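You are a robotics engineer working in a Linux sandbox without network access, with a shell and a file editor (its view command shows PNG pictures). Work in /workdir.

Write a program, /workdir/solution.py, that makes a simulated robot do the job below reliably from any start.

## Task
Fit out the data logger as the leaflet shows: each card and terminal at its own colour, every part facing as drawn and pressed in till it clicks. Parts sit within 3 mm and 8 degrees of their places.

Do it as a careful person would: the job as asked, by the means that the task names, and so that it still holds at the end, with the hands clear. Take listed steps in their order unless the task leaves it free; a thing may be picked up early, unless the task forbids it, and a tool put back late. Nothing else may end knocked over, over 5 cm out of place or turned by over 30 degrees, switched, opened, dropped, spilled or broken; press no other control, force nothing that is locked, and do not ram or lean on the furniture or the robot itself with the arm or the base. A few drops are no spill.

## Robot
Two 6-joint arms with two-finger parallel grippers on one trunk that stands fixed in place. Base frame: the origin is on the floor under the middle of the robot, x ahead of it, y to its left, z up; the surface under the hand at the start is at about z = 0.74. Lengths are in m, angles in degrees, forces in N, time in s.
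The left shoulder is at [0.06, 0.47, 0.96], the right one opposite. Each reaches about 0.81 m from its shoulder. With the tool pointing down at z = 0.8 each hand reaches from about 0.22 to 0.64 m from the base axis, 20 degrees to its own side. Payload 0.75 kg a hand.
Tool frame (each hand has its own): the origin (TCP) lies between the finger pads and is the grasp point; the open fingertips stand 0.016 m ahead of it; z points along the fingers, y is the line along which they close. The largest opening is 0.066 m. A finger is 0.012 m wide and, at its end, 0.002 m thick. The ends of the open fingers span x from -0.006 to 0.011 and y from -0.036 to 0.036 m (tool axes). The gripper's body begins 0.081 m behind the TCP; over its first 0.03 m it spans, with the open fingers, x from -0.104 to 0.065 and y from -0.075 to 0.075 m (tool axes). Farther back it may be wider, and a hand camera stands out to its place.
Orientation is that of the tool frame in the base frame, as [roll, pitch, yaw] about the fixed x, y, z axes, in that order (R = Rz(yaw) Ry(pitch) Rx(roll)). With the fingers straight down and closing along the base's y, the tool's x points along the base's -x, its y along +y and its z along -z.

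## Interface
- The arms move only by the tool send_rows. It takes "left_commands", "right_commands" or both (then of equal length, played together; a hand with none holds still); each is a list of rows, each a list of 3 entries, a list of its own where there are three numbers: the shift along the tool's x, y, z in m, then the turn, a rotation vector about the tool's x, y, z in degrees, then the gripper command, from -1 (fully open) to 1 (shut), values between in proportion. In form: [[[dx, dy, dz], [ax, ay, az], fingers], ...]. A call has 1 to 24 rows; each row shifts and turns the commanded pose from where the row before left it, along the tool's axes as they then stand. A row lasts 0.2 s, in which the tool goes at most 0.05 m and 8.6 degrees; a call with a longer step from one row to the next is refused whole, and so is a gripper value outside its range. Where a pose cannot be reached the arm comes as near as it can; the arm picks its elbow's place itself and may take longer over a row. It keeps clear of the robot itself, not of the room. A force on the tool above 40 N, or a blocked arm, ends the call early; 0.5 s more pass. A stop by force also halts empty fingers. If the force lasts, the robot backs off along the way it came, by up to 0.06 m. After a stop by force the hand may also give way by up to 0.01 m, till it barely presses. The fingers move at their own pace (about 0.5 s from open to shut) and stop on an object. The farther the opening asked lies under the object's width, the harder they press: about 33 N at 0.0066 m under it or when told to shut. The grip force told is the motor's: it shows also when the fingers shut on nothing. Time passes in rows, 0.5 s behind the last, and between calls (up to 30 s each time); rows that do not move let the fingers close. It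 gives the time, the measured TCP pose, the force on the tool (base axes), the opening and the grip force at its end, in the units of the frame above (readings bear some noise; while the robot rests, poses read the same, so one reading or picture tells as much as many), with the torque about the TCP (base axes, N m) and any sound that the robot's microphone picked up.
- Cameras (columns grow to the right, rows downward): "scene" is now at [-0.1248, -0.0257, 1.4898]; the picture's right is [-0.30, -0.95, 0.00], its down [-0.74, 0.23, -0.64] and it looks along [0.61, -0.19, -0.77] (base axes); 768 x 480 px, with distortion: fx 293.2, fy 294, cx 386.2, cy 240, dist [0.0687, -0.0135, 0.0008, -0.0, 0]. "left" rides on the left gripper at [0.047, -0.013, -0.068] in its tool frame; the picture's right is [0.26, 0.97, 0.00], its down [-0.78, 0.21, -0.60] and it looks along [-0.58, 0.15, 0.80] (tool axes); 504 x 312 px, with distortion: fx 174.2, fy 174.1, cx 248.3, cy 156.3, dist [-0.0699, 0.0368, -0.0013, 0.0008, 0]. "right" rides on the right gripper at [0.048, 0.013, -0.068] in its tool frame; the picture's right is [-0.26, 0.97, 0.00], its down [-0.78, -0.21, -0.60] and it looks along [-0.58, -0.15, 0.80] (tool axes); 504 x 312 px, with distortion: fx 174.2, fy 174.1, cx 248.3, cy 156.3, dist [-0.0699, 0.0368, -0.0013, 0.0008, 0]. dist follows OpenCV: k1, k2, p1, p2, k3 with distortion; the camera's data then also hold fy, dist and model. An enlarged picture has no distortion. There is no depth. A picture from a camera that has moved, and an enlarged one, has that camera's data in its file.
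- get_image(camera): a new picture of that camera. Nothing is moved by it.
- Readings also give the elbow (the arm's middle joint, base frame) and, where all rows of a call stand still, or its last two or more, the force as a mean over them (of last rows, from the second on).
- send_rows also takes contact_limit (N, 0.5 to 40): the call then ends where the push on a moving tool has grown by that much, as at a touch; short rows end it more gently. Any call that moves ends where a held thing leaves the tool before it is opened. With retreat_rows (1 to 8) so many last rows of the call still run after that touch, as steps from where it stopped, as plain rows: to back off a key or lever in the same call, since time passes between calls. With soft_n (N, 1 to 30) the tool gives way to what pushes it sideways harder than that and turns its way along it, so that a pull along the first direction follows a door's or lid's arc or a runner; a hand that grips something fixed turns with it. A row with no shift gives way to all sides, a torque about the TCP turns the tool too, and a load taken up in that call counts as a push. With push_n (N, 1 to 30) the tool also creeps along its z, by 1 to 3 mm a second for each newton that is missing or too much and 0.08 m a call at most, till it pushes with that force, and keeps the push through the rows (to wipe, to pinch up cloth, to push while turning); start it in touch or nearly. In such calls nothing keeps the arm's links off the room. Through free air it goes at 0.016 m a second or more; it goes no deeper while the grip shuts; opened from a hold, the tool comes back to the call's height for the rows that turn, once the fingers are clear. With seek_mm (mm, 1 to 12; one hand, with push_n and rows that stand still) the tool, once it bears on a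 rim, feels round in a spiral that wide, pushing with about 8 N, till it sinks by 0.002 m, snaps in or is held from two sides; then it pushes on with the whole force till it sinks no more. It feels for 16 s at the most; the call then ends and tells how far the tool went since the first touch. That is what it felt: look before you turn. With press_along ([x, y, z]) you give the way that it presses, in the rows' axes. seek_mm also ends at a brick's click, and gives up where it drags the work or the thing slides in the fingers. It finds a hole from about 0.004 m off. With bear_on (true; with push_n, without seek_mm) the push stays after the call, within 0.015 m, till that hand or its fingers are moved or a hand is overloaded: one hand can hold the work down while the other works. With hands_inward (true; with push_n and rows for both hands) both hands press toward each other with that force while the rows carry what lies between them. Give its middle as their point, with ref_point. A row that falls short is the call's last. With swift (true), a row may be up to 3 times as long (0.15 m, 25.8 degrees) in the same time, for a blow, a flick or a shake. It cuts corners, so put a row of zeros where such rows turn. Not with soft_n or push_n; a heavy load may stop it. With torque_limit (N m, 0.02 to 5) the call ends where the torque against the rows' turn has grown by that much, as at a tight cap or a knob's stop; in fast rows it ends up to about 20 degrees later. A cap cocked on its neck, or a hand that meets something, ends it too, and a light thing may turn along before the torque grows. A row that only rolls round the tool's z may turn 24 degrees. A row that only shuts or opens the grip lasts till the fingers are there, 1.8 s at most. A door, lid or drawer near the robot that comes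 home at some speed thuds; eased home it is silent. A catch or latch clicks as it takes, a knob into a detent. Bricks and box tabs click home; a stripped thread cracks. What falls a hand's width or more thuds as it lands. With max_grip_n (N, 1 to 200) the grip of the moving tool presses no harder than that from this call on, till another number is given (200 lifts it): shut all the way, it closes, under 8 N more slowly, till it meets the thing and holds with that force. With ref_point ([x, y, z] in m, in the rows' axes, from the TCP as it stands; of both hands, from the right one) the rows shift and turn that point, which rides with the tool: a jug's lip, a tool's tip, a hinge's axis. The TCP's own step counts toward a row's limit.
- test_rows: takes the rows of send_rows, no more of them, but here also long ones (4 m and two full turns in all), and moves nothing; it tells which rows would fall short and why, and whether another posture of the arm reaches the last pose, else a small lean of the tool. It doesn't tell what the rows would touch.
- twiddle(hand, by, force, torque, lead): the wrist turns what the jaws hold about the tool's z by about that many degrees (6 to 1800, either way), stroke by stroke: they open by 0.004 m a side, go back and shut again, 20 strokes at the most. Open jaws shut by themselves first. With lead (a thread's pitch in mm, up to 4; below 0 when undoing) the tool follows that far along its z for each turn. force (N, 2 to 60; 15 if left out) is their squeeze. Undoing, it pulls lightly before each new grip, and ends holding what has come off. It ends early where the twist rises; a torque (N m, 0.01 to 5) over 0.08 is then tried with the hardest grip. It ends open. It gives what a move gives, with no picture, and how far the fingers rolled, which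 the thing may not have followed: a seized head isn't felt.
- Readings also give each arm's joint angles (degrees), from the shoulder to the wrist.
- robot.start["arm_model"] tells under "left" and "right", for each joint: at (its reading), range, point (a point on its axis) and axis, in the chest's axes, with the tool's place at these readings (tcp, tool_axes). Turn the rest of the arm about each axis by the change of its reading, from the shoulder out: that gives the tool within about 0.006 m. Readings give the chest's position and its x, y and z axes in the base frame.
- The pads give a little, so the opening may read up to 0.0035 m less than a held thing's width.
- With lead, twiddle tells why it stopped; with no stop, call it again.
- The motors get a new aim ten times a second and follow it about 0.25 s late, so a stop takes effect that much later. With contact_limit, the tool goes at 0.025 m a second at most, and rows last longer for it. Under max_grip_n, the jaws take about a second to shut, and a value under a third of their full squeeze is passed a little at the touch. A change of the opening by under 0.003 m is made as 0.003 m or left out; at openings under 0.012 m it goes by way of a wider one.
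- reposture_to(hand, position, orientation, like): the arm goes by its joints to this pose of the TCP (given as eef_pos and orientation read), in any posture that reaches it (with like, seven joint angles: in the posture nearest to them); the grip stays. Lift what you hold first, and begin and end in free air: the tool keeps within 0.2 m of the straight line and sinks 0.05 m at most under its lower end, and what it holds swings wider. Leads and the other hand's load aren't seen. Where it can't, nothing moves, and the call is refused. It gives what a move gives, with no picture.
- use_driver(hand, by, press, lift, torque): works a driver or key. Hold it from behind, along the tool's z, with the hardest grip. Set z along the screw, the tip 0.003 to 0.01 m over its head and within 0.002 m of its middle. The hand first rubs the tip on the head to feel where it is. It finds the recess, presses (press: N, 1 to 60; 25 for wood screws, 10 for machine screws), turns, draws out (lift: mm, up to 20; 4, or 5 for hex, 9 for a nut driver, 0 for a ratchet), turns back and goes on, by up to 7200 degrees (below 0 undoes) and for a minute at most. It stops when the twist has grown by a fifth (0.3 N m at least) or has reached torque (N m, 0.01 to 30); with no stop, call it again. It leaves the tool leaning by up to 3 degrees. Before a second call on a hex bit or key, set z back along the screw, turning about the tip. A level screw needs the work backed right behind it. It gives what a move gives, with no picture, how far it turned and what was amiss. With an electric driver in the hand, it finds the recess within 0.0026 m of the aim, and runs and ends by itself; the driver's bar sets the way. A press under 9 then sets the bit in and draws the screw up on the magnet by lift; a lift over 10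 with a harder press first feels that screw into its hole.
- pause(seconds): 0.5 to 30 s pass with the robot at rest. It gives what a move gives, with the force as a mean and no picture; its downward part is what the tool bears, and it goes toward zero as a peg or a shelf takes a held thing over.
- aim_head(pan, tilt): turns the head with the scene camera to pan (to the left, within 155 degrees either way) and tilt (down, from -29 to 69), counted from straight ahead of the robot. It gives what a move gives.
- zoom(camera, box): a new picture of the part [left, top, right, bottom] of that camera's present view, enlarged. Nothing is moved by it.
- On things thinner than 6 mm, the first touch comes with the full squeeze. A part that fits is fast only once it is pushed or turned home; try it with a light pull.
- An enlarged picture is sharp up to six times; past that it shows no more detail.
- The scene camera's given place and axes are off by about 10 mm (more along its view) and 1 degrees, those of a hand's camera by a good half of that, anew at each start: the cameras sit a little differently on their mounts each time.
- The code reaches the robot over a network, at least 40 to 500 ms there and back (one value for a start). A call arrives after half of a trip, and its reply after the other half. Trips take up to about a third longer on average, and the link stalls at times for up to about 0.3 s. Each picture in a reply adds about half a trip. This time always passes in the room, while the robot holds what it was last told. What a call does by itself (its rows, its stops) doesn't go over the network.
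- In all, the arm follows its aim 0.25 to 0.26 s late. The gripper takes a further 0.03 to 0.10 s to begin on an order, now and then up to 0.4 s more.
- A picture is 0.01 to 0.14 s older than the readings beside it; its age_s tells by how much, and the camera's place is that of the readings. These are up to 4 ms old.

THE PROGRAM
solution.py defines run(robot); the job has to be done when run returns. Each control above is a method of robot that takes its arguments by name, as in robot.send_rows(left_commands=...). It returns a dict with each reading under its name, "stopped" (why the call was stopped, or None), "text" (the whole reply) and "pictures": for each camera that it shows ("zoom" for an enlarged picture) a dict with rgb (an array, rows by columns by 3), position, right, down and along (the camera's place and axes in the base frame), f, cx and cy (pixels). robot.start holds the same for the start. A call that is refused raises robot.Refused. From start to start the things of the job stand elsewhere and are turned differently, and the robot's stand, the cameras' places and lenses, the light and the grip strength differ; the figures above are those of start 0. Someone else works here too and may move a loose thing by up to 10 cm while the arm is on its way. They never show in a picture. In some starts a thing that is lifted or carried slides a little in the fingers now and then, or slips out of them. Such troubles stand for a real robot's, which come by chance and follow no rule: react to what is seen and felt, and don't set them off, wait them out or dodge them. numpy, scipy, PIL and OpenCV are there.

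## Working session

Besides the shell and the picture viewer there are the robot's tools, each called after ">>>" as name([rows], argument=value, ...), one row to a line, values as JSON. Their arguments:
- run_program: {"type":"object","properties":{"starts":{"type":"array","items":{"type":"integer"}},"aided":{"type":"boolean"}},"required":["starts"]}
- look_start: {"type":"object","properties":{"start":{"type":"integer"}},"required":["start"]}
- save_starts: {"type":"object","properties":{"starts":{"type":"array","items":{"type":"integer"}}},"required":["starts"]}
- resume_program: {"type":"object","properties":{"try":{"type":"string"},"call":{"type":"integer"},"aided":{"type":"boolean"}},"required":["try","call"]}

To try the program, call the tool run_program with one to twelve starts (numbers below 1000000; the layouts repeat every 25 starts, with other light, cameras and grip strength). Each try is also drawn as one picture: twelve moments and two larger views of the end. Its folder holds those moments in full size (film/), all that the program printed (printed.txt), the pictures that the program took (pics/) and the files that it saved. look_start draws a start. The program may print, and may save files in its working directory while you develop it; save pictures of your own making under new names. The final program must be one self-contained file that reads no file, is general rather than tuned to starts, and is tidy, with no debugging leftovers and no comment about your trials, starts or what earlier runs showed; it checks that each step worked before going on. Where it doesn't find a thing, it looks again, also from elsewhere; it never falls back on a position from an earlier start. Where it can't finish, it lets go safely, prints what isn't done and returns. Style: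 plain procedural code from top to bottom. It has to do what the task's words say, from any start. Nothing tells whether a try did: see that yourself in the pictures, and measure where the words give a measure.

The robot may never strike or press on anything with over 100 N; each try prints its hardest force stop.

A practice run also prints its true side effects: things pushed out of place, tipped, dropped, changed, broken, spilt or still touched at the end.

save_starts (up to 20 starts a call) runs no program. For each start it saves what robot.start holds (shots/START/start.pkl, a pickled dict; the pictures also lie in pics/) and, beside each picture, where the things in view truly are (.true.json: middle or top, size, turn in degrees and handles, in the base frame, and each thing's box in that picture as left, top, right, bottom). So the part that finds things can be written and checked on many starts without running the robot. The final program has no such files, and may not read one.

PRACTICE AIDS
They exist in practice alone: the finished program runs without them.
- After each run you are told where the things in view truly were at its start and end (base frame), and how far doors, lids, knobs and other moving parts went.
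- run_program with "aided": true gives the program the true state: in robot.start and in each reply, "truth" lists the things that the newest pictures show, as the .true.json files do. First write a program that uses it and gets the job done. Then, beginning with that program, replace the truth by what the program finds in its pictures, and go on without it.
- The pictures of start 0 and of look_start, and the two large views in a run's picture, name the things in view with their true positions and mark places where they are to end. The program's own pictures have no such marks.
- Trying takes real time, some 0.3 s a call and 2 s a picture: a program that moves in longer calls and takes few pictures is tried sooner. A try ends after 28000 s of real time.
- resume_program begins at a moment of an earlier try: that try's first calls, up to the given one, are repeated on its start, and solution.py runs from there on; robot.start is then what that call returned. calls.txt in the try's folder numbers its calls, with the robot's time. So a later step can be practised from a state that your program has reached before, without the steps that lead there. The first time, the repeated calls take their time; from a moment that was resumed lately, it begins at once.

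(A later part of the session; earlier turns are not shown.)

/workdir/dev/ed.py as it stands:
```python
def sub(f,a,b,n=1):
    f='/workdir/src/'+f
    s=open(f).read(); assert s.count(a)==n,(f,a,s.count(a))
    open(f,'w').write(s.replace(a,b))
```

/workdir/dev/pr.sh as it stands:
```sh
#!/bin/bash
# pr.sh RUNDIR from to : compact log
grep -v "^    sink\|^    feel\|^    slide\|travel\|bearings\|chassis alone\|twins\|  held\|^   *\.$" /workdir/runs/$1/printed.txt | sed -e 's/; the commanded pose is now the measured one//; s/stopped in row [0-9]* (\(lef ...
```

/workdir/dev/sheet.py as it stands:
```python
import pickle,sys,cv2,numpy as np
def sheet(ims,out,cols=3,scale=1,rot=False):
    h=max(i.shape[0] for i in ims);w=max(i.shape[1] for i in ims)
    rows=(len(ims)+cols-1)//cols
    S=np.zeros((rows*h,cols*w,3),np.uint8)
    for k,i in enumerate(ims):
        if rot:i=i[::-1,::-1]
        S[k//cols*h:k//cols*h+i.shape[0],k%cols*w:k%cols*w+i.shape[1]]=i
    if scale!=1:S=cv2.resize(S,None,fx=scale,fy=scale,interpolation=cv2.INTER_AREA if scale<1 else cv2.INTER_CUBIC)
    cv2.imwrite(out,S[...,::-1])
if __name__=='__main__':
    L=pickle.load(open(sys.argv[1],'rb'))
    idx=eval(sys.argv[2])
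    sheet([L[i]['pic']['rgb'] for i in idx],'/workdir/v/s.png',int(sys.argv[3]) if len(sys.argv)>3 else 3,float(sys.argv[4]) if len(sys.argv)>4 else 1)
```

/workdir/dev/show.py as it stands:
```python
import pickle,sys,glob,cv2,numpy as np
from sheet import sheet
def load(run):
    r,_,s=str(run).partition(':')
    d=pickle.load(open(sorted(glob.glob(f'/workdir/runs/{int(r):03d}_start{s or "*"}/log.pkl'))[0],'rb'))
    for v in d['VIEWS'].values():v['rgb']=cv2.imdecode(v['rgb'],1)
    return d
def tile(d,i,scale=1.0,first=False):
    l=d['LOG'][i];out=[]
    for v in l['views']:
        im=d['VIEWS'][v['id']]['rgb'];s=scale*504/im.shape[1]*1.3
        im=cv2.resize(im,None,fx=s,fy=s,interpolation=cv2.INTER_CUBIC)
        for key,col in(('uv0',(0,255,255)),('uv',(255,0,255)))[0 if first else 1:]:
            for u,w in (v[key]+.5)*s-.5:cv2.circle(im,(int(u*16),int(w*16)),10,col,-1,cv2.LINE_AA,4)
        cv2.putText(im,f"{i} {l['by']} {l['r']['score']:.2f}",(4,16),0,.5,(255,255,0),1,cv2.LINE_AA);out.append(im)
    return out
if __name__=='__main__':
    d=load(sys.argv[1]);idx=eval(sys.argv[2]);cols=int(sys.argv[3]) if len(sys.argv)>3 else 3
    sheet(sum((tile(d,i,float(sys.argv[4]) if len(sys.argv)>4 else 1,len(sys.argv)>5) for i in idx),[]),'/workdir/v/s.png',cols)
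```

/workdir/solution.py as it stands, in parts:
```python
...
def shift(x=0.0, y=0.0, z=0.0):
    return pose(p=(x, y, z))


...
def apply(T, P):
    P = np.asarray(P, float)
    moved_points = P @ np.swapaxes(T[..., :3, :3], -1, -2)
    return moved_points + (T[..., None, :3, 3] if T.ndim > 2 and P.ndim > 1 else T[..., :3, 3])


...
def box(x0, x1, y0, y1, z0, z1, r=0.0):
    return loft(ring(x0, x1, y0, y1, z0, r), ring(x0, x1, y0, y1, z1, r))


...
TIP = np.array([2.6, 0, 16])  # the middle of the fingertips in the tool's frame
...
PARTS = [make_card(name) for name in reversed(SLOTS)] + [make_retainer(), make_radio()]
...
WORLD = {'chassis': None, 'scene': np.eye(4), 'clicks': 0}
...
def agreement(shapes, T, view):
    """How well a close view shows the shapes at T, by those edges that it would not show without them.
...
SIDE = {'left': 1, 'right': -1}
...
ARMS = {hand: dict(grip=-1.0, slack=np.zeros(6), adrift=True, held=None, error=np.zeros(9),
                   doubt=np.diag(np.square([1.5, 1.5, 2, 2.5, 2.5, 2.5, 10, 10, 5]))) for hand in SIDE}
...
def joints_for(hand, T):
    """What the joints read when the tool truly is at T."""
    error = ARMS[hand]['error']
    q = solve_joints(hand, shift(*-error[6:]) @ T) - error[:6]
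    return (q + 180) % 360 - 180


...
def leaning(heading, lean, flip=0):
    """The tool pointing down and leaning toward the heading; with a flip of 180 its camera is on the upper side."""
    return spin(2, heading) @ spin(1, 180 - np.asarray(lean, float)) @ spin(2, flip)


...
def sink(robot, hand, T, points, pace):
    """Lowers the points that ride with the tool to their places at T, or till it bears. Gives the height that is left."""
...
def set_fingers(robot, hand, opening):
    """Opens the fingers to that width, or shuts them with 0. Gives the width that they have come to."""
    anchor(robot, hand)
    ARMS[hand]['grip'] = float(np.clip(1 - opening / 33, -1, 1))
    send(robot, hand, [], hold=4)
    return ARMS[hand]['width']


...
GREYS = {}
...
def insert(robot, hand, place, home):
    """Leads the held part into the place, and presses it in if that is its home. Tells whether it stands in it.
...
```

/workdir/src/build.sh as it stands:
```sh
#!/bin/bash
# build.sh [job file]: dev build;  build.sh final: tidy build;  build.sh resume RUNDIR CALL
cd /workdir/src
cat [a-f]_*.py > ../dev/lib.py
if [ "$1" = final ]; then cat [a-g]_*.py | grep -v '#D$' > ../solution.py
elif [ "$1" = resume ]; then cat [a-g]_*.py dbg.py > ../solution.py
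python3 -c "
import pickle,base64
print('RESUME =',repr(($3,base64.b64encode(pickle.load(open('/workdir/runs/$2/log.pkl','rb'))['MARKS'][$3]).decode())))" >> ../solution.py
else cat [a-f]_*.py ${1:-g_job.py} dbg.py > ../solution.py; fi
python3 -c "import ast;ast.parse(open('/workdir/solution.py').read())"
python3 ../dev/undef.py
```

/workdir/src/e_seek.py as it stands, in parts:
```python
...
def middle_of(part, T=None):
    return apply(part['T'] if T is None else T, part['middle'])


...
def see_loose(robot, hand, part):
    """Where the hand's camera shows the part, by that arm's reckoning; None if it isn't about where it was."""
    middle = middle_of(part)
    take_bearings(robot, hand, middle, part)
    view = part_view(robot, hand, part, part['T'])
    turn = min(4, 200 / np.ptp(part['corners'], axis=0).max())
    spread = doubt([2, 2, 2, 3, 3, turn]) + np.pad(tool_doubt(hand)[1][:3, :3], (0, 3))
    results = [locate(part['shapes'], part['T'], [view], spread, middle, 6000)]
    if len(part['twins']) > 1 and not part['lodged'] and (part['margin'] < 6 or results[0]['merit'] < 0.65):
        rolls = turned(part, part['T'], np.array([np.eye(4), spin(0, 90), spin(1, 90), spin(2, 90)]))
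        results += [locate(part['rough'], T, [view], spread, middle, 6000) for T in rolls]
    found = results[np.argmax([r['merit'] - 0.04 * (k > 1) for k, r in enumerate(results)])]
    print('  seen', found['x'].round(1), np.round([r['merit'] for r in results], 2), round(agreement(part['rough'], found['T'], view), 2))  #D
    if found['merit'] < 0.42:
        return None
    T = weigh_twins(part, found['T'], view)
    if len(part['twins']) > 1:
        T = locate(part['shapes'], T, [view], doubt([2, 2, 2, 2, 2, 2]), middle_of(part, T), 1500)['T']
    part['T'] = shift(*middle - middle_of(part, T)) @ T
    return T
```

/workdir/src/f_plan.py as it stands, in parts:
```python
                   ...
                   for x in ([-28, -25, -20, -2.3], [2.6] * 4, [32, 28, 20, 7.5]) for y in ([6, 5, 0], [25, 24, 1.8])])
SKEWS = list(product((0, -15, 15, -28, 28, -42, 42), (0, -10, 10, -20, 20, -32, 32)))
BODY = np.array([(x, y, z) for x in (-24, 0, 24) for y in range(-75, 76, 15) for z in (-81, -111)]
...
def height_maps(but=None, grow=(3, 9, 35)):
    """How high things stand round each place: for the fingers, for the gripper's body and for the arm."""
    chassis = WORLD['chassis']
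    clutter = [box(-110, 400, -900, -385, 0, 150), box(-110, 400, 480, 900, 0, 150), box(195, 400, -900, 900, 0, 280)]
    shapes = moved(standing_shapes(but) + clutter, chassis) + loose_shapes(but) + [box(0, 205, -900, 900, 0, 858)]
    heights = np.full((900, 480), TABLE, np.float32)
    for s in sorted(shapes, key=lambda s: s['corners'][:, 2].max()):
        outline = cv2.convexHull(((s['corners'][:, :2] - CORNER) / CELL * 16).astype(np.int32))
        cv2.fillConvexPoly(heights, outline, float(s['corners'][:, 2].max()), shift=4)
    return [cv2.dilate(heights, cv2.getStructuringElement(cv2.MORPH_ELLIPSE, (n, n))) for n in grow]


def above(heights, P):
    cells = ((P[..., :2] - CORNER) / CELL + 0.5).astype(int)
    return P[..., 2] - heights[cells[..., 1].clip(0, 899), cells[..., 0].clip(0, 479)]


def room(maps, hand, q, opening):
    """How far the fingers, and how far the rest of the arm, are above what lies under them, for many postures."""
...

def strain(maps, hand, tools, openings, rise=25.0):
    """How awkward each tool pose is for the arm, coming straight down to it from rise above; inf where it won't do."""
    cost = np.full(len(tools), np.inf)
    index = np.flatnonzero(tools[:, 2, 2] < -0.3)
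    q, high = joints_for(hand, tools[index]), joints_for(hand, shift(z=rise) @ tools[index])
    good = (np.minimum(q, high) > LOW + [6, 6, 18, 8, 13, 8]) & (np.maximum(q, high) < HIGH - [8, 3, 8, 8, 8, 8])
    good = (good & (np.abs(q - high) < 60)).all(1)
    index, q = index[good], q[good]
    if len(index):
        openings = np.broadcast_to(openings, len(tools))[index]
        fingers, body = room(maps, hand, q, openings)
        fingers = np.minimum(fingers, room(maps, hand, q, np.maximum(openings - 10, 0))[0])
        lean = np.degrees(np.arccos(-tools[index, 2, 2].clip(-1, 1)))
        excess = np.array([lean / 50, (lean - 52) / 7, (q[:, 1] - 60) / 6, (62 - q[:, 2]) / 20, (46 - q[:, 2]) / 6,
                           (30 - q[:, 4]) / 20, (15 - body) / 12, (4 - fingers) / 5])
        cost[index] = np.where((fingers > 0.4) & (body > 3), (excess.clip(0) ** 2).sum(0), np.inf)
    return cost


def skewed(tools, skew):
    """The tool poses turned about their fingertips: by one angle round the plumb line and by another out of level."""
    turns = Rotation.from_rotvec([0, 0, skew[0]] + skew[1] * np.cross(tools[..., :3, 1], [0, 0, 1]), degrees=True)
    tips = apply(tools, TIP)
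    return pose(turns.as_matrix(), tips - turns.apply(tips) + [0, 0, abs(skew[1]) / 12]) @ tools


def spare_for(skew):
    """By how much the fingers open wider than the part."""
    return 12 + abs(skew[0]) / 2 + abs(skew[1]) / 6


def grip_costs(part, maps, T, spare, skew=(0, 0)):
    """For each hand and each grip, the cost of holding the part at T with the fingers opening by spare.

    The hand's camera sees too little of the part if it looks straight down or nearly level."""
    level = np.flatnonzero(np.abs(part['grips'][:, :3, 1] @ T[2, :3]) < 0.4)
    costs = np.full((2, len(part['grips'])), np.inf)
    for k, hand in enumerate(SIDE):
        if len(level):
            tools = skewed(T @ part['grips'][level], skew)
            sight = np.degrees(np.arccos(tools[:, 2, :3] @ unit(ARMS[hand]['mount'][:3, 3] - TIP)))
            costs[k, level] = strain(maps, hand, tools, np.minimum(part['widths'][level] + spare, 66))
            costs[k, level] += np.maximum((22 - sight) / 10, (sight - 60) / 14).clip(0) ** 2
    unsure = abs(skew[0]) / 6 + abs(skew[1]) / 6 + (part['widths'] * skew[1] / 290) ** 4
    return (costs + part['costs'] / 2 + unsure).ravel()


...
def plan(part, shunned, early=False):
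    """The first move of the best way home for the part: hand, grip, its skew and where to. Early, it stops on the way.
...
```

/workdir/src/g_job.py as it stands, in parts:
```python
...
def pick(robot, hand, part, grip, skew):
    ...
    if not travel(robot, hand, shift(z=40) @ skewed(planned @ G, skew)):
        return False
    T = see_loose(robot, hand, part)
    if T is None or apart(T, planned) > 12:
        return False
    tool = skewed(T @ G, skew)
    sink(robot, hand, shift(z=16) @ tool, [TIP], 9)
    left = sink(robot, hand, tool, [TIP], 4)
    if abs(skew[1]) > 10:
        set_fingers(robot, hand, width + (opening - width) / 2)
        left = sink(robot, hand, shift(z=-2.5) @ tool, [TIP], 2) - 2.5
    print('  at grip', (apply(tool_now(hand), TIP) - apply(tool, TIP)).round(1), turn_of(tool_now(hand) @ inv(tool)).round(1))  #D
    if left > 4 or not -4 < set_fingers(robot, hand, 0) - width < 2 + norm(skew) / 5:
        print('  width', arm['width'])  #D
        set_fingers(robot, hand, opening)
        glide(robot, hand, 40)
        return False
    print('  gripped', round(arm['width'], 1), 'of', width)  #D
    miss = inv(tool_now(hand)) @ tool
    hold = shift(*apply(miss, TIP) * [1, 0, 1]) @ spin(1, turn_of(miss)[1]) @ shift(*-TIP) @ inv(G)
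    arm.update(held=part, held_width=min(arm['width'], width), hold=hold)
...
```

View /workdir/runs/031_start20/film.png

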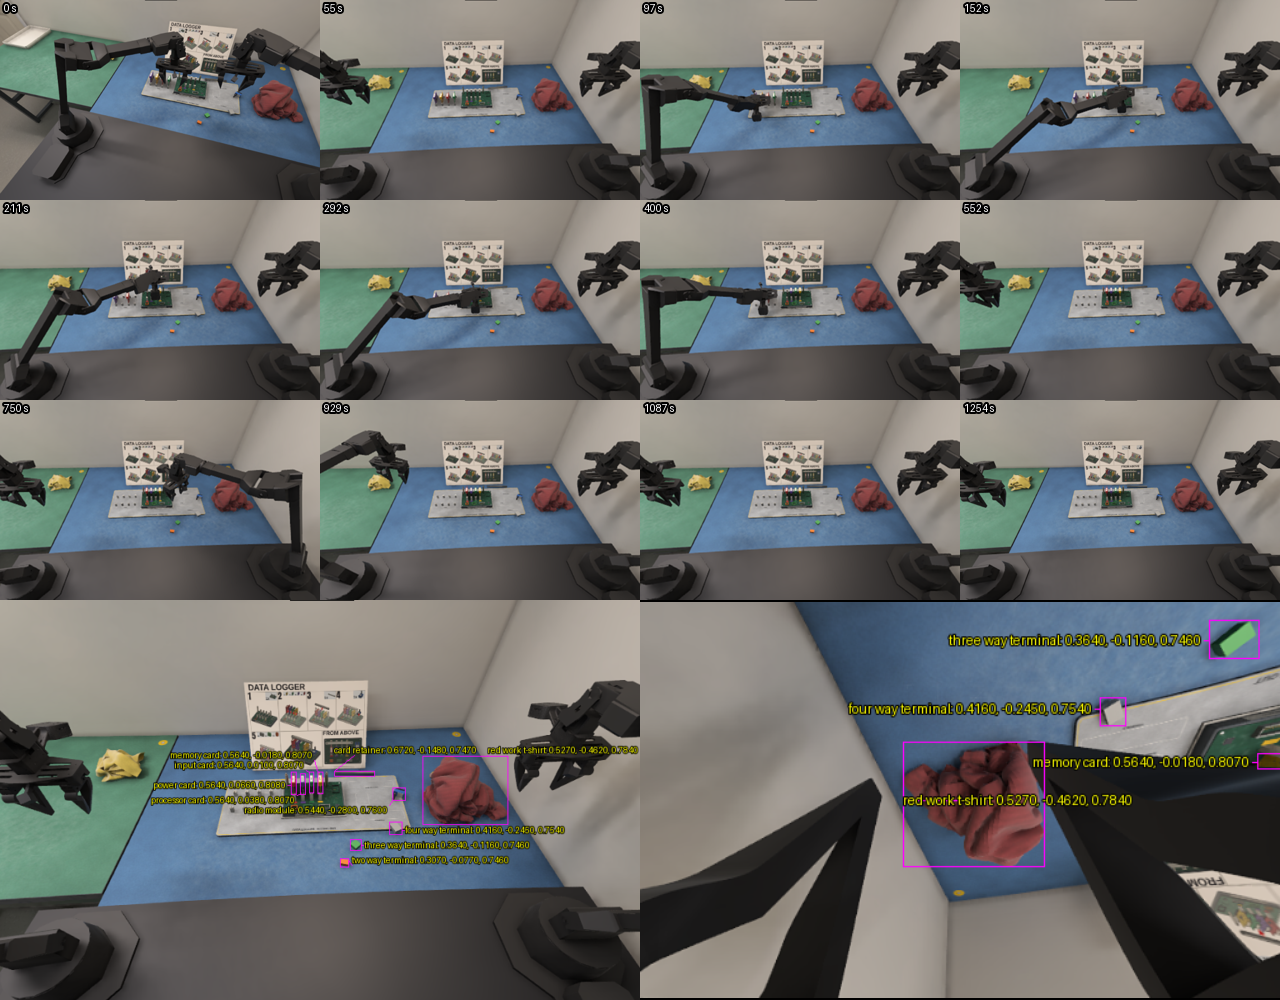

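```bash
cd /workdir; dev/pr.sh 028_start5 | sed -n '/== card retainer/,$p' | cut -c1-170 | head -24; grep -h "card retainer" -A6 shots/5/pics/000_scene.true.json | head -30; python3 - <<'E'
import sys,pickle,numpy as np
sys.path.insert(0,'/workdir/dev');sys.path.insert(0,'/workdir')
from show import load,tile
from sheet import sheet
import solution as S
np.set_printoptions(precision=2,suppress=True,linewidth=200)
tiles=[]
for run in ('031:20','028:5'):
    d=load(run);print(run,'chassis',d['WORLD']['chassis'][:3,3])
    n=0
    for i,l in enumerate(d['LOG']):
        if l['by']=='see_loose' and l['part']=='card retainer':
            T=np.linalg.inv(d['WORLD']['chassis'])@l['r']['T'];print(i,round(l['r']['score'],2),'middle',S.apply(T,(0,0,5)),'x',T[:3,0],'y',T[:3,1],'z',T[:3,2]);tiles+=tile(d,i)
sheet(tiles,'/workdir/v/s.png',2)
E
```

```text
== card retainer
-- call 499 cpu 107
 [266] [267] scores card retainer [0.6]
 found card retainer 0.6 [668.3 -259. 749.5] [-22. 2. -169.] False inf
 plan card retainer 21.6 9.8 (-42, -10) [330. 60. 740.]
 right tips [0. -20. 5.] closing [1. 0. -0.] along [-0.3 0.49 -0.82] [0. 0.5 -0.87] x up -0.52
 [269] seen [-3.1 -4.5 -2.2 -0.5 0.1 0.7] [0.72] 0.72
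 at grip [-1.2 -0.4 -3.] [0. 0.4 -0.]
 width 0.0
 glid 40 [1.7 -0.4 42.1] [-0.2 -0.5 -0.1] 53.0
-- call 521 cpu 109
 [270] [271] scores card retainer [0.37]
 scores card retainer [0.28 0.59 0.59 0.59 0.1 0.28 0.21 0.54 0.04 0.16 0.02 0.12 0.13 0.03]
 found card retainer 0.61 [664.2 -257.1 745.2] [2. 0. -180.] False inf
 plan card retainer inf inf (0, 0) home
-- call 531 cpu 136
 [303] [304] scores card retainer [0.6]
 found card retainer 0.6 [663.9 -257. 745.5] [3. -0. -180.] False inf
 scores card retainer [0.69]
 found card retainer 0.69 [660.7 -261.9 749.7] [47. -3. -174.] False inf
 plan card retainer inf inf (0, 0) home
== card retainer
-- call 540 cpu 138
 [308] [309] scores card retainer [0.48]
{"time_s": 0.0, "things": [{"name": "power card", "centre": [0.543, 0.137, 0.785], "size": [0.014, 0.07, 0.074], "yaw": -90.0, "tilt": 0, "foot_top_z": [0.748, 0.822], "box": [372, 256, 379, 281]}, {"name": "processor card", "centre": [0.543, 0.217, 0.785], "size": [0.014, 0.07, 0.074], "yaw": -90.0, "tilt": 0, "foot_top_z": [0.748, 0.822], "box": [345, 252, 354, 278]}, {"name": "input card", "centre": [0.543, 0.097, 0.785], "size": [0.014, 0.07, 0.074], "yaw": -90.0, "tilt": 0, "foot_top_z": [0.748, 0.822], "box": [386, 256, 392, 283]}, {"name": "memory card", "centre": [0.543, 0.177, 0.785], "size": [0.014, 0.07, 0.074], "yaw": -90.0, "tilt": 0, "foot_top_z": [0.748, 0.822], "box": [359, 255, 366, 280]}, {"name": "card retainer", "centre": [0.666, -0.269, 0.75], "size": [0.146, 0.014, 0.01], "yaw": 100.0, "tilt": 16, "foot_top_z": [0.74, 0.76], "box": [486, 260, 533, 265]}, {"name": "radio module", "centre": [0.52, -0.282, 0.76], "size": [0.024, 0.036, 0.049], "yaw": 178.0, "tilt": 90, "foot_top_z": [0.748, 0.772], "box": [514, 291, 530, 308]}, {"name": "two way terminal",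 "centre": [0.398, -0.217, 0.747], "size": [0.015, 0.012, 0.023], "yaw": -39.0, "tilt": 90, "foot_top_z": [0.74, 0.755], "box": [496, 331, 507, 340]}, {"name": "three way terminal", "centre": [0.436, -0.146, 0.754], "size": [0.022, 0.012, 0.023], "yaw": 179.0, "tilt": 90, "foot_top_z": [0.748, 0.76], "box": [468, 312, 478, 323]}, {"name": "four way terminal", "centre": [0.34, -0.211, 0.746], "size": [0.03, 0.012, 0.023], "yaw": 88.0, "tilt": 90, "foot_top_z": [0.74, 0.752], "box": [494, 349, 509, 362]}, {"name": "logger chassis", "centre": [0.543, -0.045, 0.793], "size": [0.2, 0.136, 0.09], "yaw": -90.0, "tilt": 0, "foot_top_z": [0.748, 0.837], "box": [401, 249, 472, 306]}, {"name": "logger assembly jig", "centre": [0.535, -0.045, 0.755], "size": [0.6, 0.24, 0.03], "yaw": -90.0, "tilt": 0, "foot_top_z": [0.74, 0.77], "box": [328, 249, 551, 338]}, {"name": "red work t-shirt", "centre": [0.527, -0.512, 0.784], "corners": [[0.438, -0.441, 0.743], [0.461, -0.657, 0.747], [0.636, -0.584, 0.75], [0.59, -0.437, 0.802]], "top_z": 0.884, "own_corners": [[0.433, -0.52, 0.743], [0.537, -0.494, 0.742], [0.446, -0.637, 0.752], [0.459, -0.453, 0.741]], "lies_open": 0.12, "neck": [0.636, -0.544, 0.744], "box": [568, 260, 683, 347]}]}
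031:20 chassis [550.05 -10.1  748.  ]
217 0.6 middle [ 116.43 -154.26    3.19] x [-0.93 -0.14  0.35] y [ 0.13 -0.99 -0.04] z [0.35 0.01 0.94]
730 0.49 middle [-134.78    0.47    4.44] x [ 1.   -0.    0.05] y [-0.    1.    0.03] z [-0.05 -0.03  1.  ]
028:5 chassis [542.07 -35.48 748.  ]
269 0.72 middle [ 121.45 -228.92   -0.65] x [-0.95 -0.17  0.26] y [ 0.17 -0.98 -0.03] z [0.26 0.01 0.97]
```

View /workdir/v/s.png

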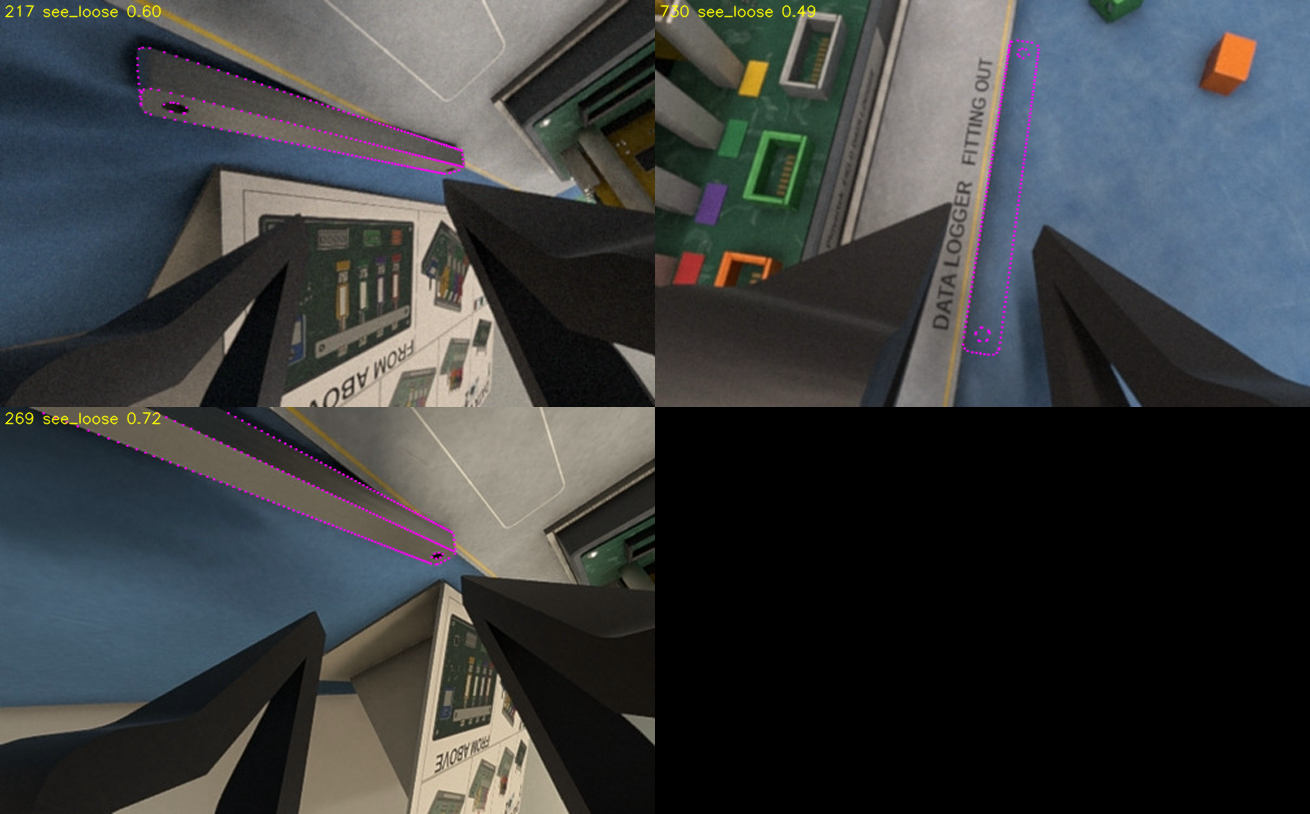

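```bash
cd /workdir; cp -r src old/src_031; cat dev/p1.py; grep -h " seen " runs/0{28,29,31}_start*/printed.txt | awk '{print $NF}' | sort -n | awk '{a[int($1*10)]++} END{for(i=0;i<10;i++)print i/10,a[i]}'; grep -h "plan " runs/0{27,28,29,31}_start*/printed.txt | grep -v "(0, 0)" 
```

```text
from s2 import *
R={}
for k in (0,1):R.update(pickle.load(open(f's2_{k}.pkl','rb')))
C0=None
for h in SIDE: ARMS[h]['mount']=shift(47.5,-12.7*SIDE[h],-67.6)
for r,s in [x for x in SETS if x[1] in eval(sys.argv[1])]:
    C=WORLD['chassis']=load(r,s)['WORLD']['chassis']
    ARMS['left']['error'][6:]=ARMS['right']['error'][6:]=C[:3,3]-[543,{0:-45,3:-45,5:-45,8:-45,7:-95}.get(s,5),748]
    for p,y in zip(PARTS[:4],(222,142,262,182)):p.update(T=C@shift(y=y),lodged=True)
    for p in PARTS[4:]:p.update(T=R[s,p['name']][0],lodged=False)
    print('start',s,C[:3,3])
    for p in PARTS:
        out=[]
        for k in range(5):
            t=time.time();m=plan(p,[])
            if m is None: out.append('NONE');break
            hand,g,sk,place=m; home=norm(C@np.array(p['homes'])-place,axis=(1,2)).min()<1
            a,b=skewed(p['T']@p['grips'][g],sk),place@p['grips'][g]
            out.append(f"{hand[0]} x{apply(p['grips'][g],TIP)[:2].round()} up{np.sign(b[2,0]):.0f} w{p['widths'][g]:.0f} sk{sk} sh {joints_for(hand,a)[1]:.0f}>{joints_for(hand,b)[1]:.0f} lean {np.degrees(np.arccos(-a[2,2])):.0f}>{np.degrees(np.arccos(-b[2,2])):.0f} el {joints_for(hand,a)[2]:.0f}>{joints_for(hand,b)[2]:.0f} {time.time()-t:.0f}s")
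            p['T']=place;p['lodged']=seat_of(p,place) is not None
            if home:break
        p.update(T=C@p['homes'][0],lodged=True)
        print('  ',p['name'][:9],' | '.join(out),flush=True)
0 14
0.1 2
0.2 1
0.3 
0.4 10
0.5 45
0.6 91
0.7 177
0.8 25
0.9 
  plan processor card 16.3 5.6 (0, 10) [546. 156. 748.]
  plan processor card 16.2 5.7 (0, -10) [546. 156. 748.]
  plan processor card 23.6 14.8 (15, 32) [546. 156. 748.]
  plan processor card 22.4 11.7 (-15, -10) [546. 156. 748.]
  plan three way terminal 10.6 3.5 (-15, 0) [320.   0. 740.]
  plan radio module 19.8 11.1 (0, -32) [ 340. -150.  740.]
  plan radio module 21.6 13.0 (0, -32) [ 340. -150.  740.]
  plan two way terminal 10.2 3.2 (15, 0) [330. -60. 740.]
  plan four way terminal 9.3 3.2 (-15, 0) [330. -60. 740.]
  plan card retainer 20.5 9.7 (-42, 10) [330.  60. 740.]
  plan card retainer 18.7 7.7 (-42, 0) [330.  60. 740.]
  plan three way terminal 10.7 3.7 (-15, 0) [320.   0. 740.]
  plan two way terminal 12.4 5.5 (-28, 0) [330. -60. 740.]
  plan card retainer 17.5 5.8 (0, 20) [330. -60. 740.]
  plan card retainer 21.6 9.8 (-42, -10) [330.  60. 740.]
  plan four way terminal 8.9 2.8 (-15, 0) [ 340. -150.  740.]
  plan card retainer 14.9 3.3 (0, 10) [320.   0. 740.]
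  plan radio module 19.5 9.6 (28, 0) [ 340. -250.  740.]
  plan radio module 17.6 9.5 (28, 10) [ 346. -260.  752.]
  plan two way terminal 10.2 3.9 (-15, 0) [330. -60. 740.]
  plan card retainer 24.3 12.2 (-42, -10) [340. 150. 740.]
  plan four way terminal 10.6 3.9 (-15, 0) [ 340. -150.  740.]
  plan radio module 16.1 6.4 (28, 0) [ 346. -160.  752.]
  plan card retainer 13.4 1.8 (0, -10) [330. -60. 740.]
  plan two way terminal 9.9 3.5 (0, 10) [330. -60. 740.]
  plan card retainer 13.8 2.0 (0, 10) [ 340. -250.  740.]
  plan three way terminal 13.1 6.1 (28, 0) [ 340. -150.  740.]
```

```bash
cd /workdir/src; PYTHONPATH=../dev python3 - <<'E'
from ed import sub
sub('e_seek.py',"    if found['merit'] < 0.42:\n","    if found['merit'] < 0.42 or agreement(part['rough'], found['T'], view) < 0.25:\n")
sub('f_plan.py',"(0, -10, 10, -20, 20, -32, 32)))","(0, -10, 10, -20, 20, -32, 32), (0, -6, 6)))")
sub('f_plan.py',"box(-110, 400, -900, -385, 0, 150)","box(-110, 100, -900, -385, 0, 140)")
sub('f_plan.py','''def strain(maps, hand, tools, openings, rise=25.0):
    """How awkward each tool pose is for the arm, coming straight down to it from rise above; inf where it won't do."""
    cost = np.full(len(tools), np.inf)
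    index = np.flatnonzero(tools[:, 2, 2] < -0.3)
    q, high = joints_for(hand, tools[index]), joints_for(hand, shift(z=rise) @ tools[index])
''','''def strain(maps, hand, tools, openings, ride=0.0):
    """How awkward each tool pose is for the arm, coming straight down to it; inf where it won't do.

    The open fingers may be held up by ride, if they can sink the rest of the way as they close."""
    cost = np.full(len(tools), np.inf)
    index = np.flatnonzero(tools[:, 2, 2] < -0.3)
    q, high = joints_for(hand, tools[index]), joints_for(hand, shift(z=25) @ tools[index])
''')
sub('f_plan.py',"np.minimum(fingers, room(maps, hand, q, np.maximum(openings - 10, 0))[0])","np.minimum(fingers + ride, room(maps, hand, q, np.maximum(openings - 10 - 2.5 * ride, 0))[0])")
sub('f_plan.py','''    """The tool poses turned about their fingertips: by one angle round the plumb line and by another out of level."""''',
'''    """The tool poses turned about their fingertips, round the plumb line and out of level, and shifted aside."""''')
sub('f_plan.py',"abs(skew[1]) / 12]) @ tools\n","abs(skew[1]) / 12]) @ tools @ shift(y=skew[2])\n")
sub('f_plan.py',"    return 12 + abs(skew[0]) / 2 + abs(skew[1]) / 6\n","    return 12 + np.abs(skew) @ [1 / 2, 1 / 6, 2]\n")
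sub('f_plan.py',"def grip_costs(part, maps, T, spare, skew=(0, 0)):","def grip_costs(part, maps, T, spare, skew=SKEWS[0]):")
sub('f_plan.py',"np.minimum(part['widths'][level] + spare, 66))","np.minimum(part['widths'][level] + spare, 66), abs(skew[2]))")
sub('f_plan.py',"""    unsure = abs(skew[0]) / 6 + abs(skew[1]) / 6 + (part['widths'] * skew[1] / 290) ** 4
""","""    unsure = np.abs(skew) @ [1 / 6, 1 / 6, 1 / 4] + (part['widths'] * skew[1] / 290) ** 4
    if skew[0] or skew[2]:
        unsure += 12 * blocked(part, maps, T, skew)
""")
sub('f_plan.py',"def grip_costs(",'''def blocked(part, maps, T, skew):
    """For each grip, whether the part would run into something as the closing fingers turn and shift it."""
    ground, corners = cv2.erode(maps[0], np.ones((5, 5))), part['rough'][0]['corners']
    swung = skewed(T @ part['grips'], np.multiply(skew, [1, 0, 1])) @ inv(part['grips'])
    return above(ground, apply(swung, corners)).min(1) < min(above(ground, apply(T, corners)).min(), 0) - 3


def grip_costs(''')
sub('g_job.py',"""    if abs(skew[1]) > 10:
        set_fingers(robot, hand, width + (opening - width) / 2)
        left = sink(robot, hand, shift(z=-2.5) @ tool, [TIP], 2) - 2.5
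""","""    for gap in np.arange(opening - 8, width + 2 + abs(skew[0]) / 4, -7) if any(skew) else []:
        set_fingers(robot, hand, gap)
        left = sink(robot, hand, shift(z=-3) @ tool, [TIP], 2) - 3
""")
sub('g_job.py',"2 + norm(skew) / 5","2 + norm(skew[:2]) / 5")
E
./build.sh; cd ..; cat > dev/pl.py <<'E'
import sys,pickle,time,numpy as np
sys.path.insert(0,'/workdir/dev');sys.path.insert(0,'/workdir')
from show import load
from solution import *
def restore(d,call):
    arms,world,greys,lenses,parts=pickle.loads(d['MARKS'][call])
    ARMS.update(arms);WORLD.update(world);GREYS.update(greys)
    for p,q in zip(PARTS,parts):p.update(q)
def options(part,n=8):
    maps=height_maps(part);t=time.time()
    C=np.array([grip_costs(part,maps,part['T'],spare_for(s),s) for s in SKEWS]);print('time',round(time.time()-t,1))
    seen=set()
    for k in np.argsort(C.ravel())[:3000]:
        s,c=divmod(k,C.shape[1]);side,g=divmod(c,len(part['grips']));hand=list(SIDE)[side]
        if not np.isfinite(C[s,c]) or len(seen)>=n:break
        G=part['grips'][g];tool=skewed(part['T']@G,SKEWS[s]);key=(tuple(apply(G,TIP).round()),abs(SKEWS[s][0]),abs(SKEWS[s][1]),abs(SKEWS[s][2]))
        if key in seen:continue
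        seen.add(key);q=joints_for(hand,tool)
        print('  ',round(C[s,c],1),hand,g,SKEWS[s],'tips',apply(inv(WORLD['chassis'])@tool,TIP).round(),'along',tool[:3,2].round(2),'closing',tool[:3,1].round(2),'xup',tool[2,0].round(2),'q',q.round(),'room',np.round(room(maps,hand,q[None],14+spare_for(SKEWS[s])),1).ravel())
if __name__=='__main__':
    R=PARTS[4]
    for run,call,i in (('031:20',438,217),('028:5',499,269)):
        d=load(run);restore(d,call);R['T']=d['LOG'][i]['r']['T'];print(run);options(R);plan(R,[])
        C=WORLD['chassis'];y=apply(inv(C),middle_of(R))[1]
        for x in (118.5,122,130):
            R['T']=C@shift(x,y,-8);print('flat at',x);options(R,3)
E
python3 dev/pl.py
```

```text
unused globals ['make_card', 'make_terminal']
031:20
time 0.8
   23.7 right 675 (-42, -10, 0) tips [ 119. -174.    3.] along [ 0.29  0.7  -0.65] closing [-0.82  0.53  0.21] xup -0.73 q [ 16.  64.  53.  59.  44. -75.] room [ 2.1 15.2]
   23.7 right 555 (-42, -10, 0) tips [ 116. -154.    4.] along [ 0.29  0.7  -0.65] closing [-0.82  0.53  0.21] xup -0.73 q [ 18.  65.  52.  58.  43. -73.] room [ 3.  16.1]
   23.8 right 793 (-42, -10, 0) tips [ 122. -194.    2.] along [ 0.24  0.65 -0.73] closing [-0.82  0.53  0.21] xup -0.65 q [ 15.  66.  48.  48.  50. -66.] room [ 1.6 24. ]
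   24.1 right 435 (-42, -10, 0) tips [ 114. -134.    5.] along [ 0.29  0.7  -0.65] closing [-0.82  0.53  0.21] xup -0.73 q [ 20.  66.  50.  57.  42. -70.] room [ 3.9 17. ]
   24.2 right 913 (-42, -10, 0) tips [ 124. -208.    2.] along [ 0.24  0.65 -0.73] closing [-0.82  0.53  0.21] xup -0.65 q [ 13.  65.  49.  49.  51. -68.] room [ 1.  23.4]
   24.3 right 912 (-42, 10, -6) tips [ 119. -205.    3.] along [ 0.24  0.65 -0.73] closing [ 0.82 -0.53 -0.21] xup 0.65 q [ 13.  64.  53.  50.  49. 110.] room [ 1.  20.4]
   24.5 right 432 (-42, 20, 0) tips [ 114. -134.    6.] along [ 0.35  0.62 -0.7 ] closing [ 0.84 -0.54 -0.06] xup 0.71 q [ 22.  62.  56.  52.  35. 108.] room [ 3.8 10.4]
   24.6 right 673 (-42, -10, 6) tips [ 114. -171.    4.] along [ 0.24  0.65 -0.73] closing [-0.82  0.53  0.21] xup -0.65 q [ 17.  65.  49.  48.  48. -64.] room [ 2.5 26.2]
  plan card retainer 35.8 23.7 (-42, -10, 0) [340. 150. 740.]
    right tips [ 0. 20.  5.] closing [ 1.  0. -0.] along [-0.36  0.58 -0.73] [ 0.    0.59 -0.81] x up -0.59
flat at 118.5
time 1.1
flat at 122
time 1.0
flat at 130
time 1.0
028:5
time 0.9
   11.8 right 1010 (28, 20, 0) tips [ 133. -294.   -1.] along [ 0.38 -0.39 -0.84] closing [0.78 0.62 0.07] xup -0.54 q [ 21.  65.  45. -32.  61.  89.] room [ 2.6 38.8]
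   12.7 right 1010 (28, 20, -6) tips [ 128. -298.   -2.] along [ 0.38 -0.39 -0.84] closing [0.78 0.62 0.07] xup -0.54 q [ 21.  63.  48. -32.  60.  90.] room [ 1.8 38.4]
   12.8 right 1008 (42, 10, -6) tips [ 129. -299.   -1.] along [ 0.43 -0.44 -0.79] closing [ 0.61  0.79 -0.1 ] xup -0.6 q [ 22.  63.  51. -39.  58.  79.] room [ 0.3 30.2]
   12.8 right 1012 (42, 20, 0) tips [ 133. -294.   -1.] along [ 0.41 -0.26 -0.88] closing [0.61 0.79 0.05] xup -0.48 q [ 19.  60.  54. -26.  52.  73.] room [ 3.1 44.9]
   12.9 right 888 (42, 10, -6) tips [ 127. -287.   -1.] along [ 0.43 -0.44 -0.79] closing [ 0.61  0.79 -0.1 ] xup -0.6 q [ 23.  64.  49. -39.  60.  79.] room [ 0.7 30.6]
   13.5 right 1010 (42, 10, 0) tips [ 133. -294.   -2.] along [ 0.36 -0.39 -0.85] closing [ 0.61  0.79 -0.1 ] xup -0.52 q [ 21.  66.  41. -30.  64.  71.] room [ 0.7 38.9]
   13.9 right 663 (0, -32, -6) tips [ 131. -248.    3.] along [ 0.24  0.19 -0.95] closing [-0.94 -0.18 -0.28] xup -0.13 q [ 13.  62.  45.  11.  57. -91.] room [-4.2 71.6]
   14.0 right 542 (0, 32, 6) tips [ 127. -228.    4.] along [ 0.24  0.19 -0.95] closing [0.94 0.18 0.28] xup 0.13 q [15. 63. 44. 11. 57. 91.] room [-3.5 71.5]
  plan card retainer 24.6 11.8 (28, 20, 0) [330. -60. 740.]
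    right tips [ 0. 66.  5.] closing [-1.  0.  0.] along [-0.13 -0.5  -0.85] [-0.   -0.5  -0.87] x up -0.45
flat at 118.5
time 1.1
   6.6 right 58 (0, -10, -6) tips [ 124. -295.   -1.] along [ 0.17  0.11 -0.98] closing [-0.98 -0.01 -0.17] xup -0.1 q [ 10.  63.  42.   7.  64. -81.] room [-5.4 75.7]
   9.7 right 180 (0, -10, -6) tips [ 124. -283.   -1.] along [ 0.17  0.   -0.98] closing [-0.98 -0.01 -0.17] xup -0.0 q [ 14.  66.  36.   0.  68. -75.] room [-4.9 81.4]
   21.5 right 71 (42, 0, 0) tips [ 118. -295.   -3.] along [ 0.34 -0.37 -0.87] closing [ 0.74  0.67 -0.  ] xup -0.5 q [ 21.  62.  49. -29.  61.  83.] room [ 2.5 42.3]
flat at 122
time 1.1
   7.9 right 58 (0, -10, -6) tips [ 128. -295.   -1.] along [ 0.17  0.11 -0.98] closing [-0.98 -0.01 -0.17] xup -0.1 q [ 10.  65.  39.   7.  65. -81.] room [-5.4 72.6]
   8.8 right 178 (0, -10, -6) tips [ 128. -283.   -1.] along [ 0.17  0.11 -0.98] closing [-0.98 -0.01 -0.17] xup -0.1 q [ 11.  66.  37.   7.  66. -80.] room [-5.4 78.4]
   10.8 right 298 (0, -10, -6) tips [ 128. -269.   -1.] along [ 0.17  0.11 -0.98] closing [-0.98 -0.01 -0.17] xup -0.1 q [ 13.  67.  35.   7.  67. -78.] room [-5.4 78.4]
flat at 130
time 1.2
   8.0 right 65 (0, 20, 6) tips [ 136. -295.    1.] along [ 0.34 -0.21 -0.92] closing [0.94 0.01 0.34] xup -0.2 q [ 17.  62.  47. -18.  57. 119.] room [-5.  59.2]
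   9.7 right 897 (0, 20, 6) tips [ 136. -175.    1.] along [ 0.33  0.21 -0.92] closing [0.94 0.01 0.34] xup 0.2 q [ 20.  65.  41.   9.  52. 105.] room [-5.1 59. ]
   12.3 right 1017 (0, 20, 6) tips [ 136. -163.    1.] along [ 0.33  0.21 -0.92] closing [0.94 0.01 0.34] xup 0.2 q [ 21.  67.  37.   8.  53. 107.] room [-5.1 59. ]
```

```bash
cd /workdir; python3 - <<'E'
import sys;sys.path.insert(0,'/workdir')
from solution import *
for p in ((667,-215,744),(662,-215,744),(677,-335,744)):
    print(p,'rows: lean, cols: heading; shoulder/elbow')
    H=range(-50,100,10)
    print('   ',*['%6d'%h for h in H])
    for lean in range(5,65,5):
        out=[]
        for h in H:
            T=shift(*p)@leaning(h,lean)@shift(*-TIP);q=joints_for('right',T)
            out.append('%3d/%2d'%(q[1],q[2]) if q[1]<70 and q[2]>20 else '     .')
        print('%3d'%lean,*out)
E
```

```text
(667, -215, 744) rows: lean, cols: heading; shoulder/elbow
       -50    -40    -30    -20    -10      0     10     20     30     40     50     60     70     80     90
  5      .      .      .      .      .      .      .      .      .      .      .      .      .      .      .
 10      .      .      .      .      .      .      .      .      .      .      .      .      .      .      .
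 15      .      .      .      .      .      .      .      .      .      .      .      .      .      .      .
 20      .      .      .      .      .  68/34  66/38  65/39  65/39  67/37  69/32      .      .      .      .
 25      .      .      .      .  66/40  63/46  61/49  61/50  61/50  62/48  64/44  67/37      .      .      .
 30      .      .      .  66/40  62/49  60/54  58/57  57/59  58/58  59/56  61/52  64/45  69/35      .      .
 35      .      .      .  64/47  60/55  57/61  56/64  55/65  55/65  56/63  59/58  62/52  67/42      .      .
 40      .      .  69/39  63/52  59/60  56/66  55/69  54/71  54/71  55/68  57/64  61/57  65/47      .      .
 45      .      .  69/42  62/55  58/64  56/70  54/74  53/76  53/75  54/73  57/68  60/61  65/50      .      .
 50      .      .  69/45  63/58  58/67  55/74  54/78  53/79  53/79  54/76  57/71  60/64  65/53      .      .
 55      .      .      .  63/60  59/70  56/76  54/80  53/82  54/82  55/79  57/74  61/66  66/55      .      .
 60      .      .      .  64/62  60/71  57/78  55/83  54/85  55/84  56/81  58/76  62/67  67/56      .      .
(662, -215, 744) rows: lean, cols: heading; shoulder/elbow
       -50    -40    -30    -20    -10      0     10     20     30     40     50     60     70     80     90
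  5      .      .      .      .      .      .      .      .      .      .      .      .      .      .      .
 10      .      .      .      .      .      .      .      .      .      .      .      .      .      .      .
 15      .      .      .      .      .      .      .      .      .      .      .      .      .      .      .
 20      .      .      .      .  69/32  66/38  64/41  64/43  64/42  65/40  67/36      .      .      .      .
 25      .      .      .  68/35  64/43  61/49  60/52  59/53  59/53  60/51  62/47  65/41      .      .      .
 30      .      .      .  65/43  61/51  59/56  57/59  56/61  57/61  58/58  59/54  62/48  67/39      .      .
 35      .      .  69/37  63/49  59/57  57/63  55/66  54/67  54/67  56/65  57/61  61/54  65/45      .      .
 40      .      .  68/42  62/54  58/62  55/68  54/71  53/73  53/72  54/70  56/66  59/59  64/50      .      .
 45      .      .  67/45  61/57  58/66  55/72  53/76  52/77  53/77  54/74  56/70  59/63  64/53      .      .
 50      .      .  68/47  62/60  58/69  55/75  53/79  52/81  52/80  54/78  56/73  59/66  64/55      .      .
 55      .      .  68/49  62/62  58/71  55/78  54/82  53/84  53/83  54/81  56/75  60/68  65/57      .      .
 60      .      .      .  63/63  59/73  56/80  55/84  54/86  54/85  55/83  57/77  61/69  66/58      .      .
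(677, -335, 744) rows: lean, cols: heading; shoulder/elbow
       -50    -40    -30    -20    -10      0     10     20     30     40     50     60     70     80     90
  5      .      .      .      .      .      .      .      .      .      .      .      .      .      .      .
 10      .      .      .      .      .  69/30  69/31  69/30      .      .      .      .      .      .      .
 15      .      .  67/34  65/39  63/43  62/45  62/46  62/45  63/44  64/41  66/37  69/30      .      .      .
 20      .  67/36  63/44  61/49  59/52  58/55  57/55  58/55  58/54  60/51  62/46  65/40  69/31      .      .
 25      .  64/43  60/51  58/56  56/60  55/62  54/63  54/63  55/61  57/58  59/54  62/47  67/38      .      .
 30  68/37  62/48  59/56  56/62  54/66  52/69  52/70  52/70  53/68  55/64  57/59  60/52  65/43      .      .
 35  67/40  62/52  57/61  54/67  52/72  51/74  50/76  51/75  52/73  53/69  56/64  59/57  64/46      .      .
 40  67/42  61/55  57/64  54/71  51/76  50/79  49/80  50/80  51/78  53/74  55/68  59/60  64/49      .      .
 45  68/44  61/58  57/67  54/75  51/80  50/83  49/84  49/84  50/82  52/77  55/71  59/63  64/51      .      .
 50  69/45  62/59  57/70  54/77  51/83  50/86  49/88  50/87  51/85  53/80  56/74  60/65  65/52      .      .
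 55      .  63/60  58/71  55/79  52/85  51/89  50/90  50/90  51/87  53/82  56/75  61/66  66/53      .      .
 60      .  65/61  60/72  56/81  53/87  52/91  51/92  51/92  53/89  55/84  58/77  62/67  68/53      .      .
```

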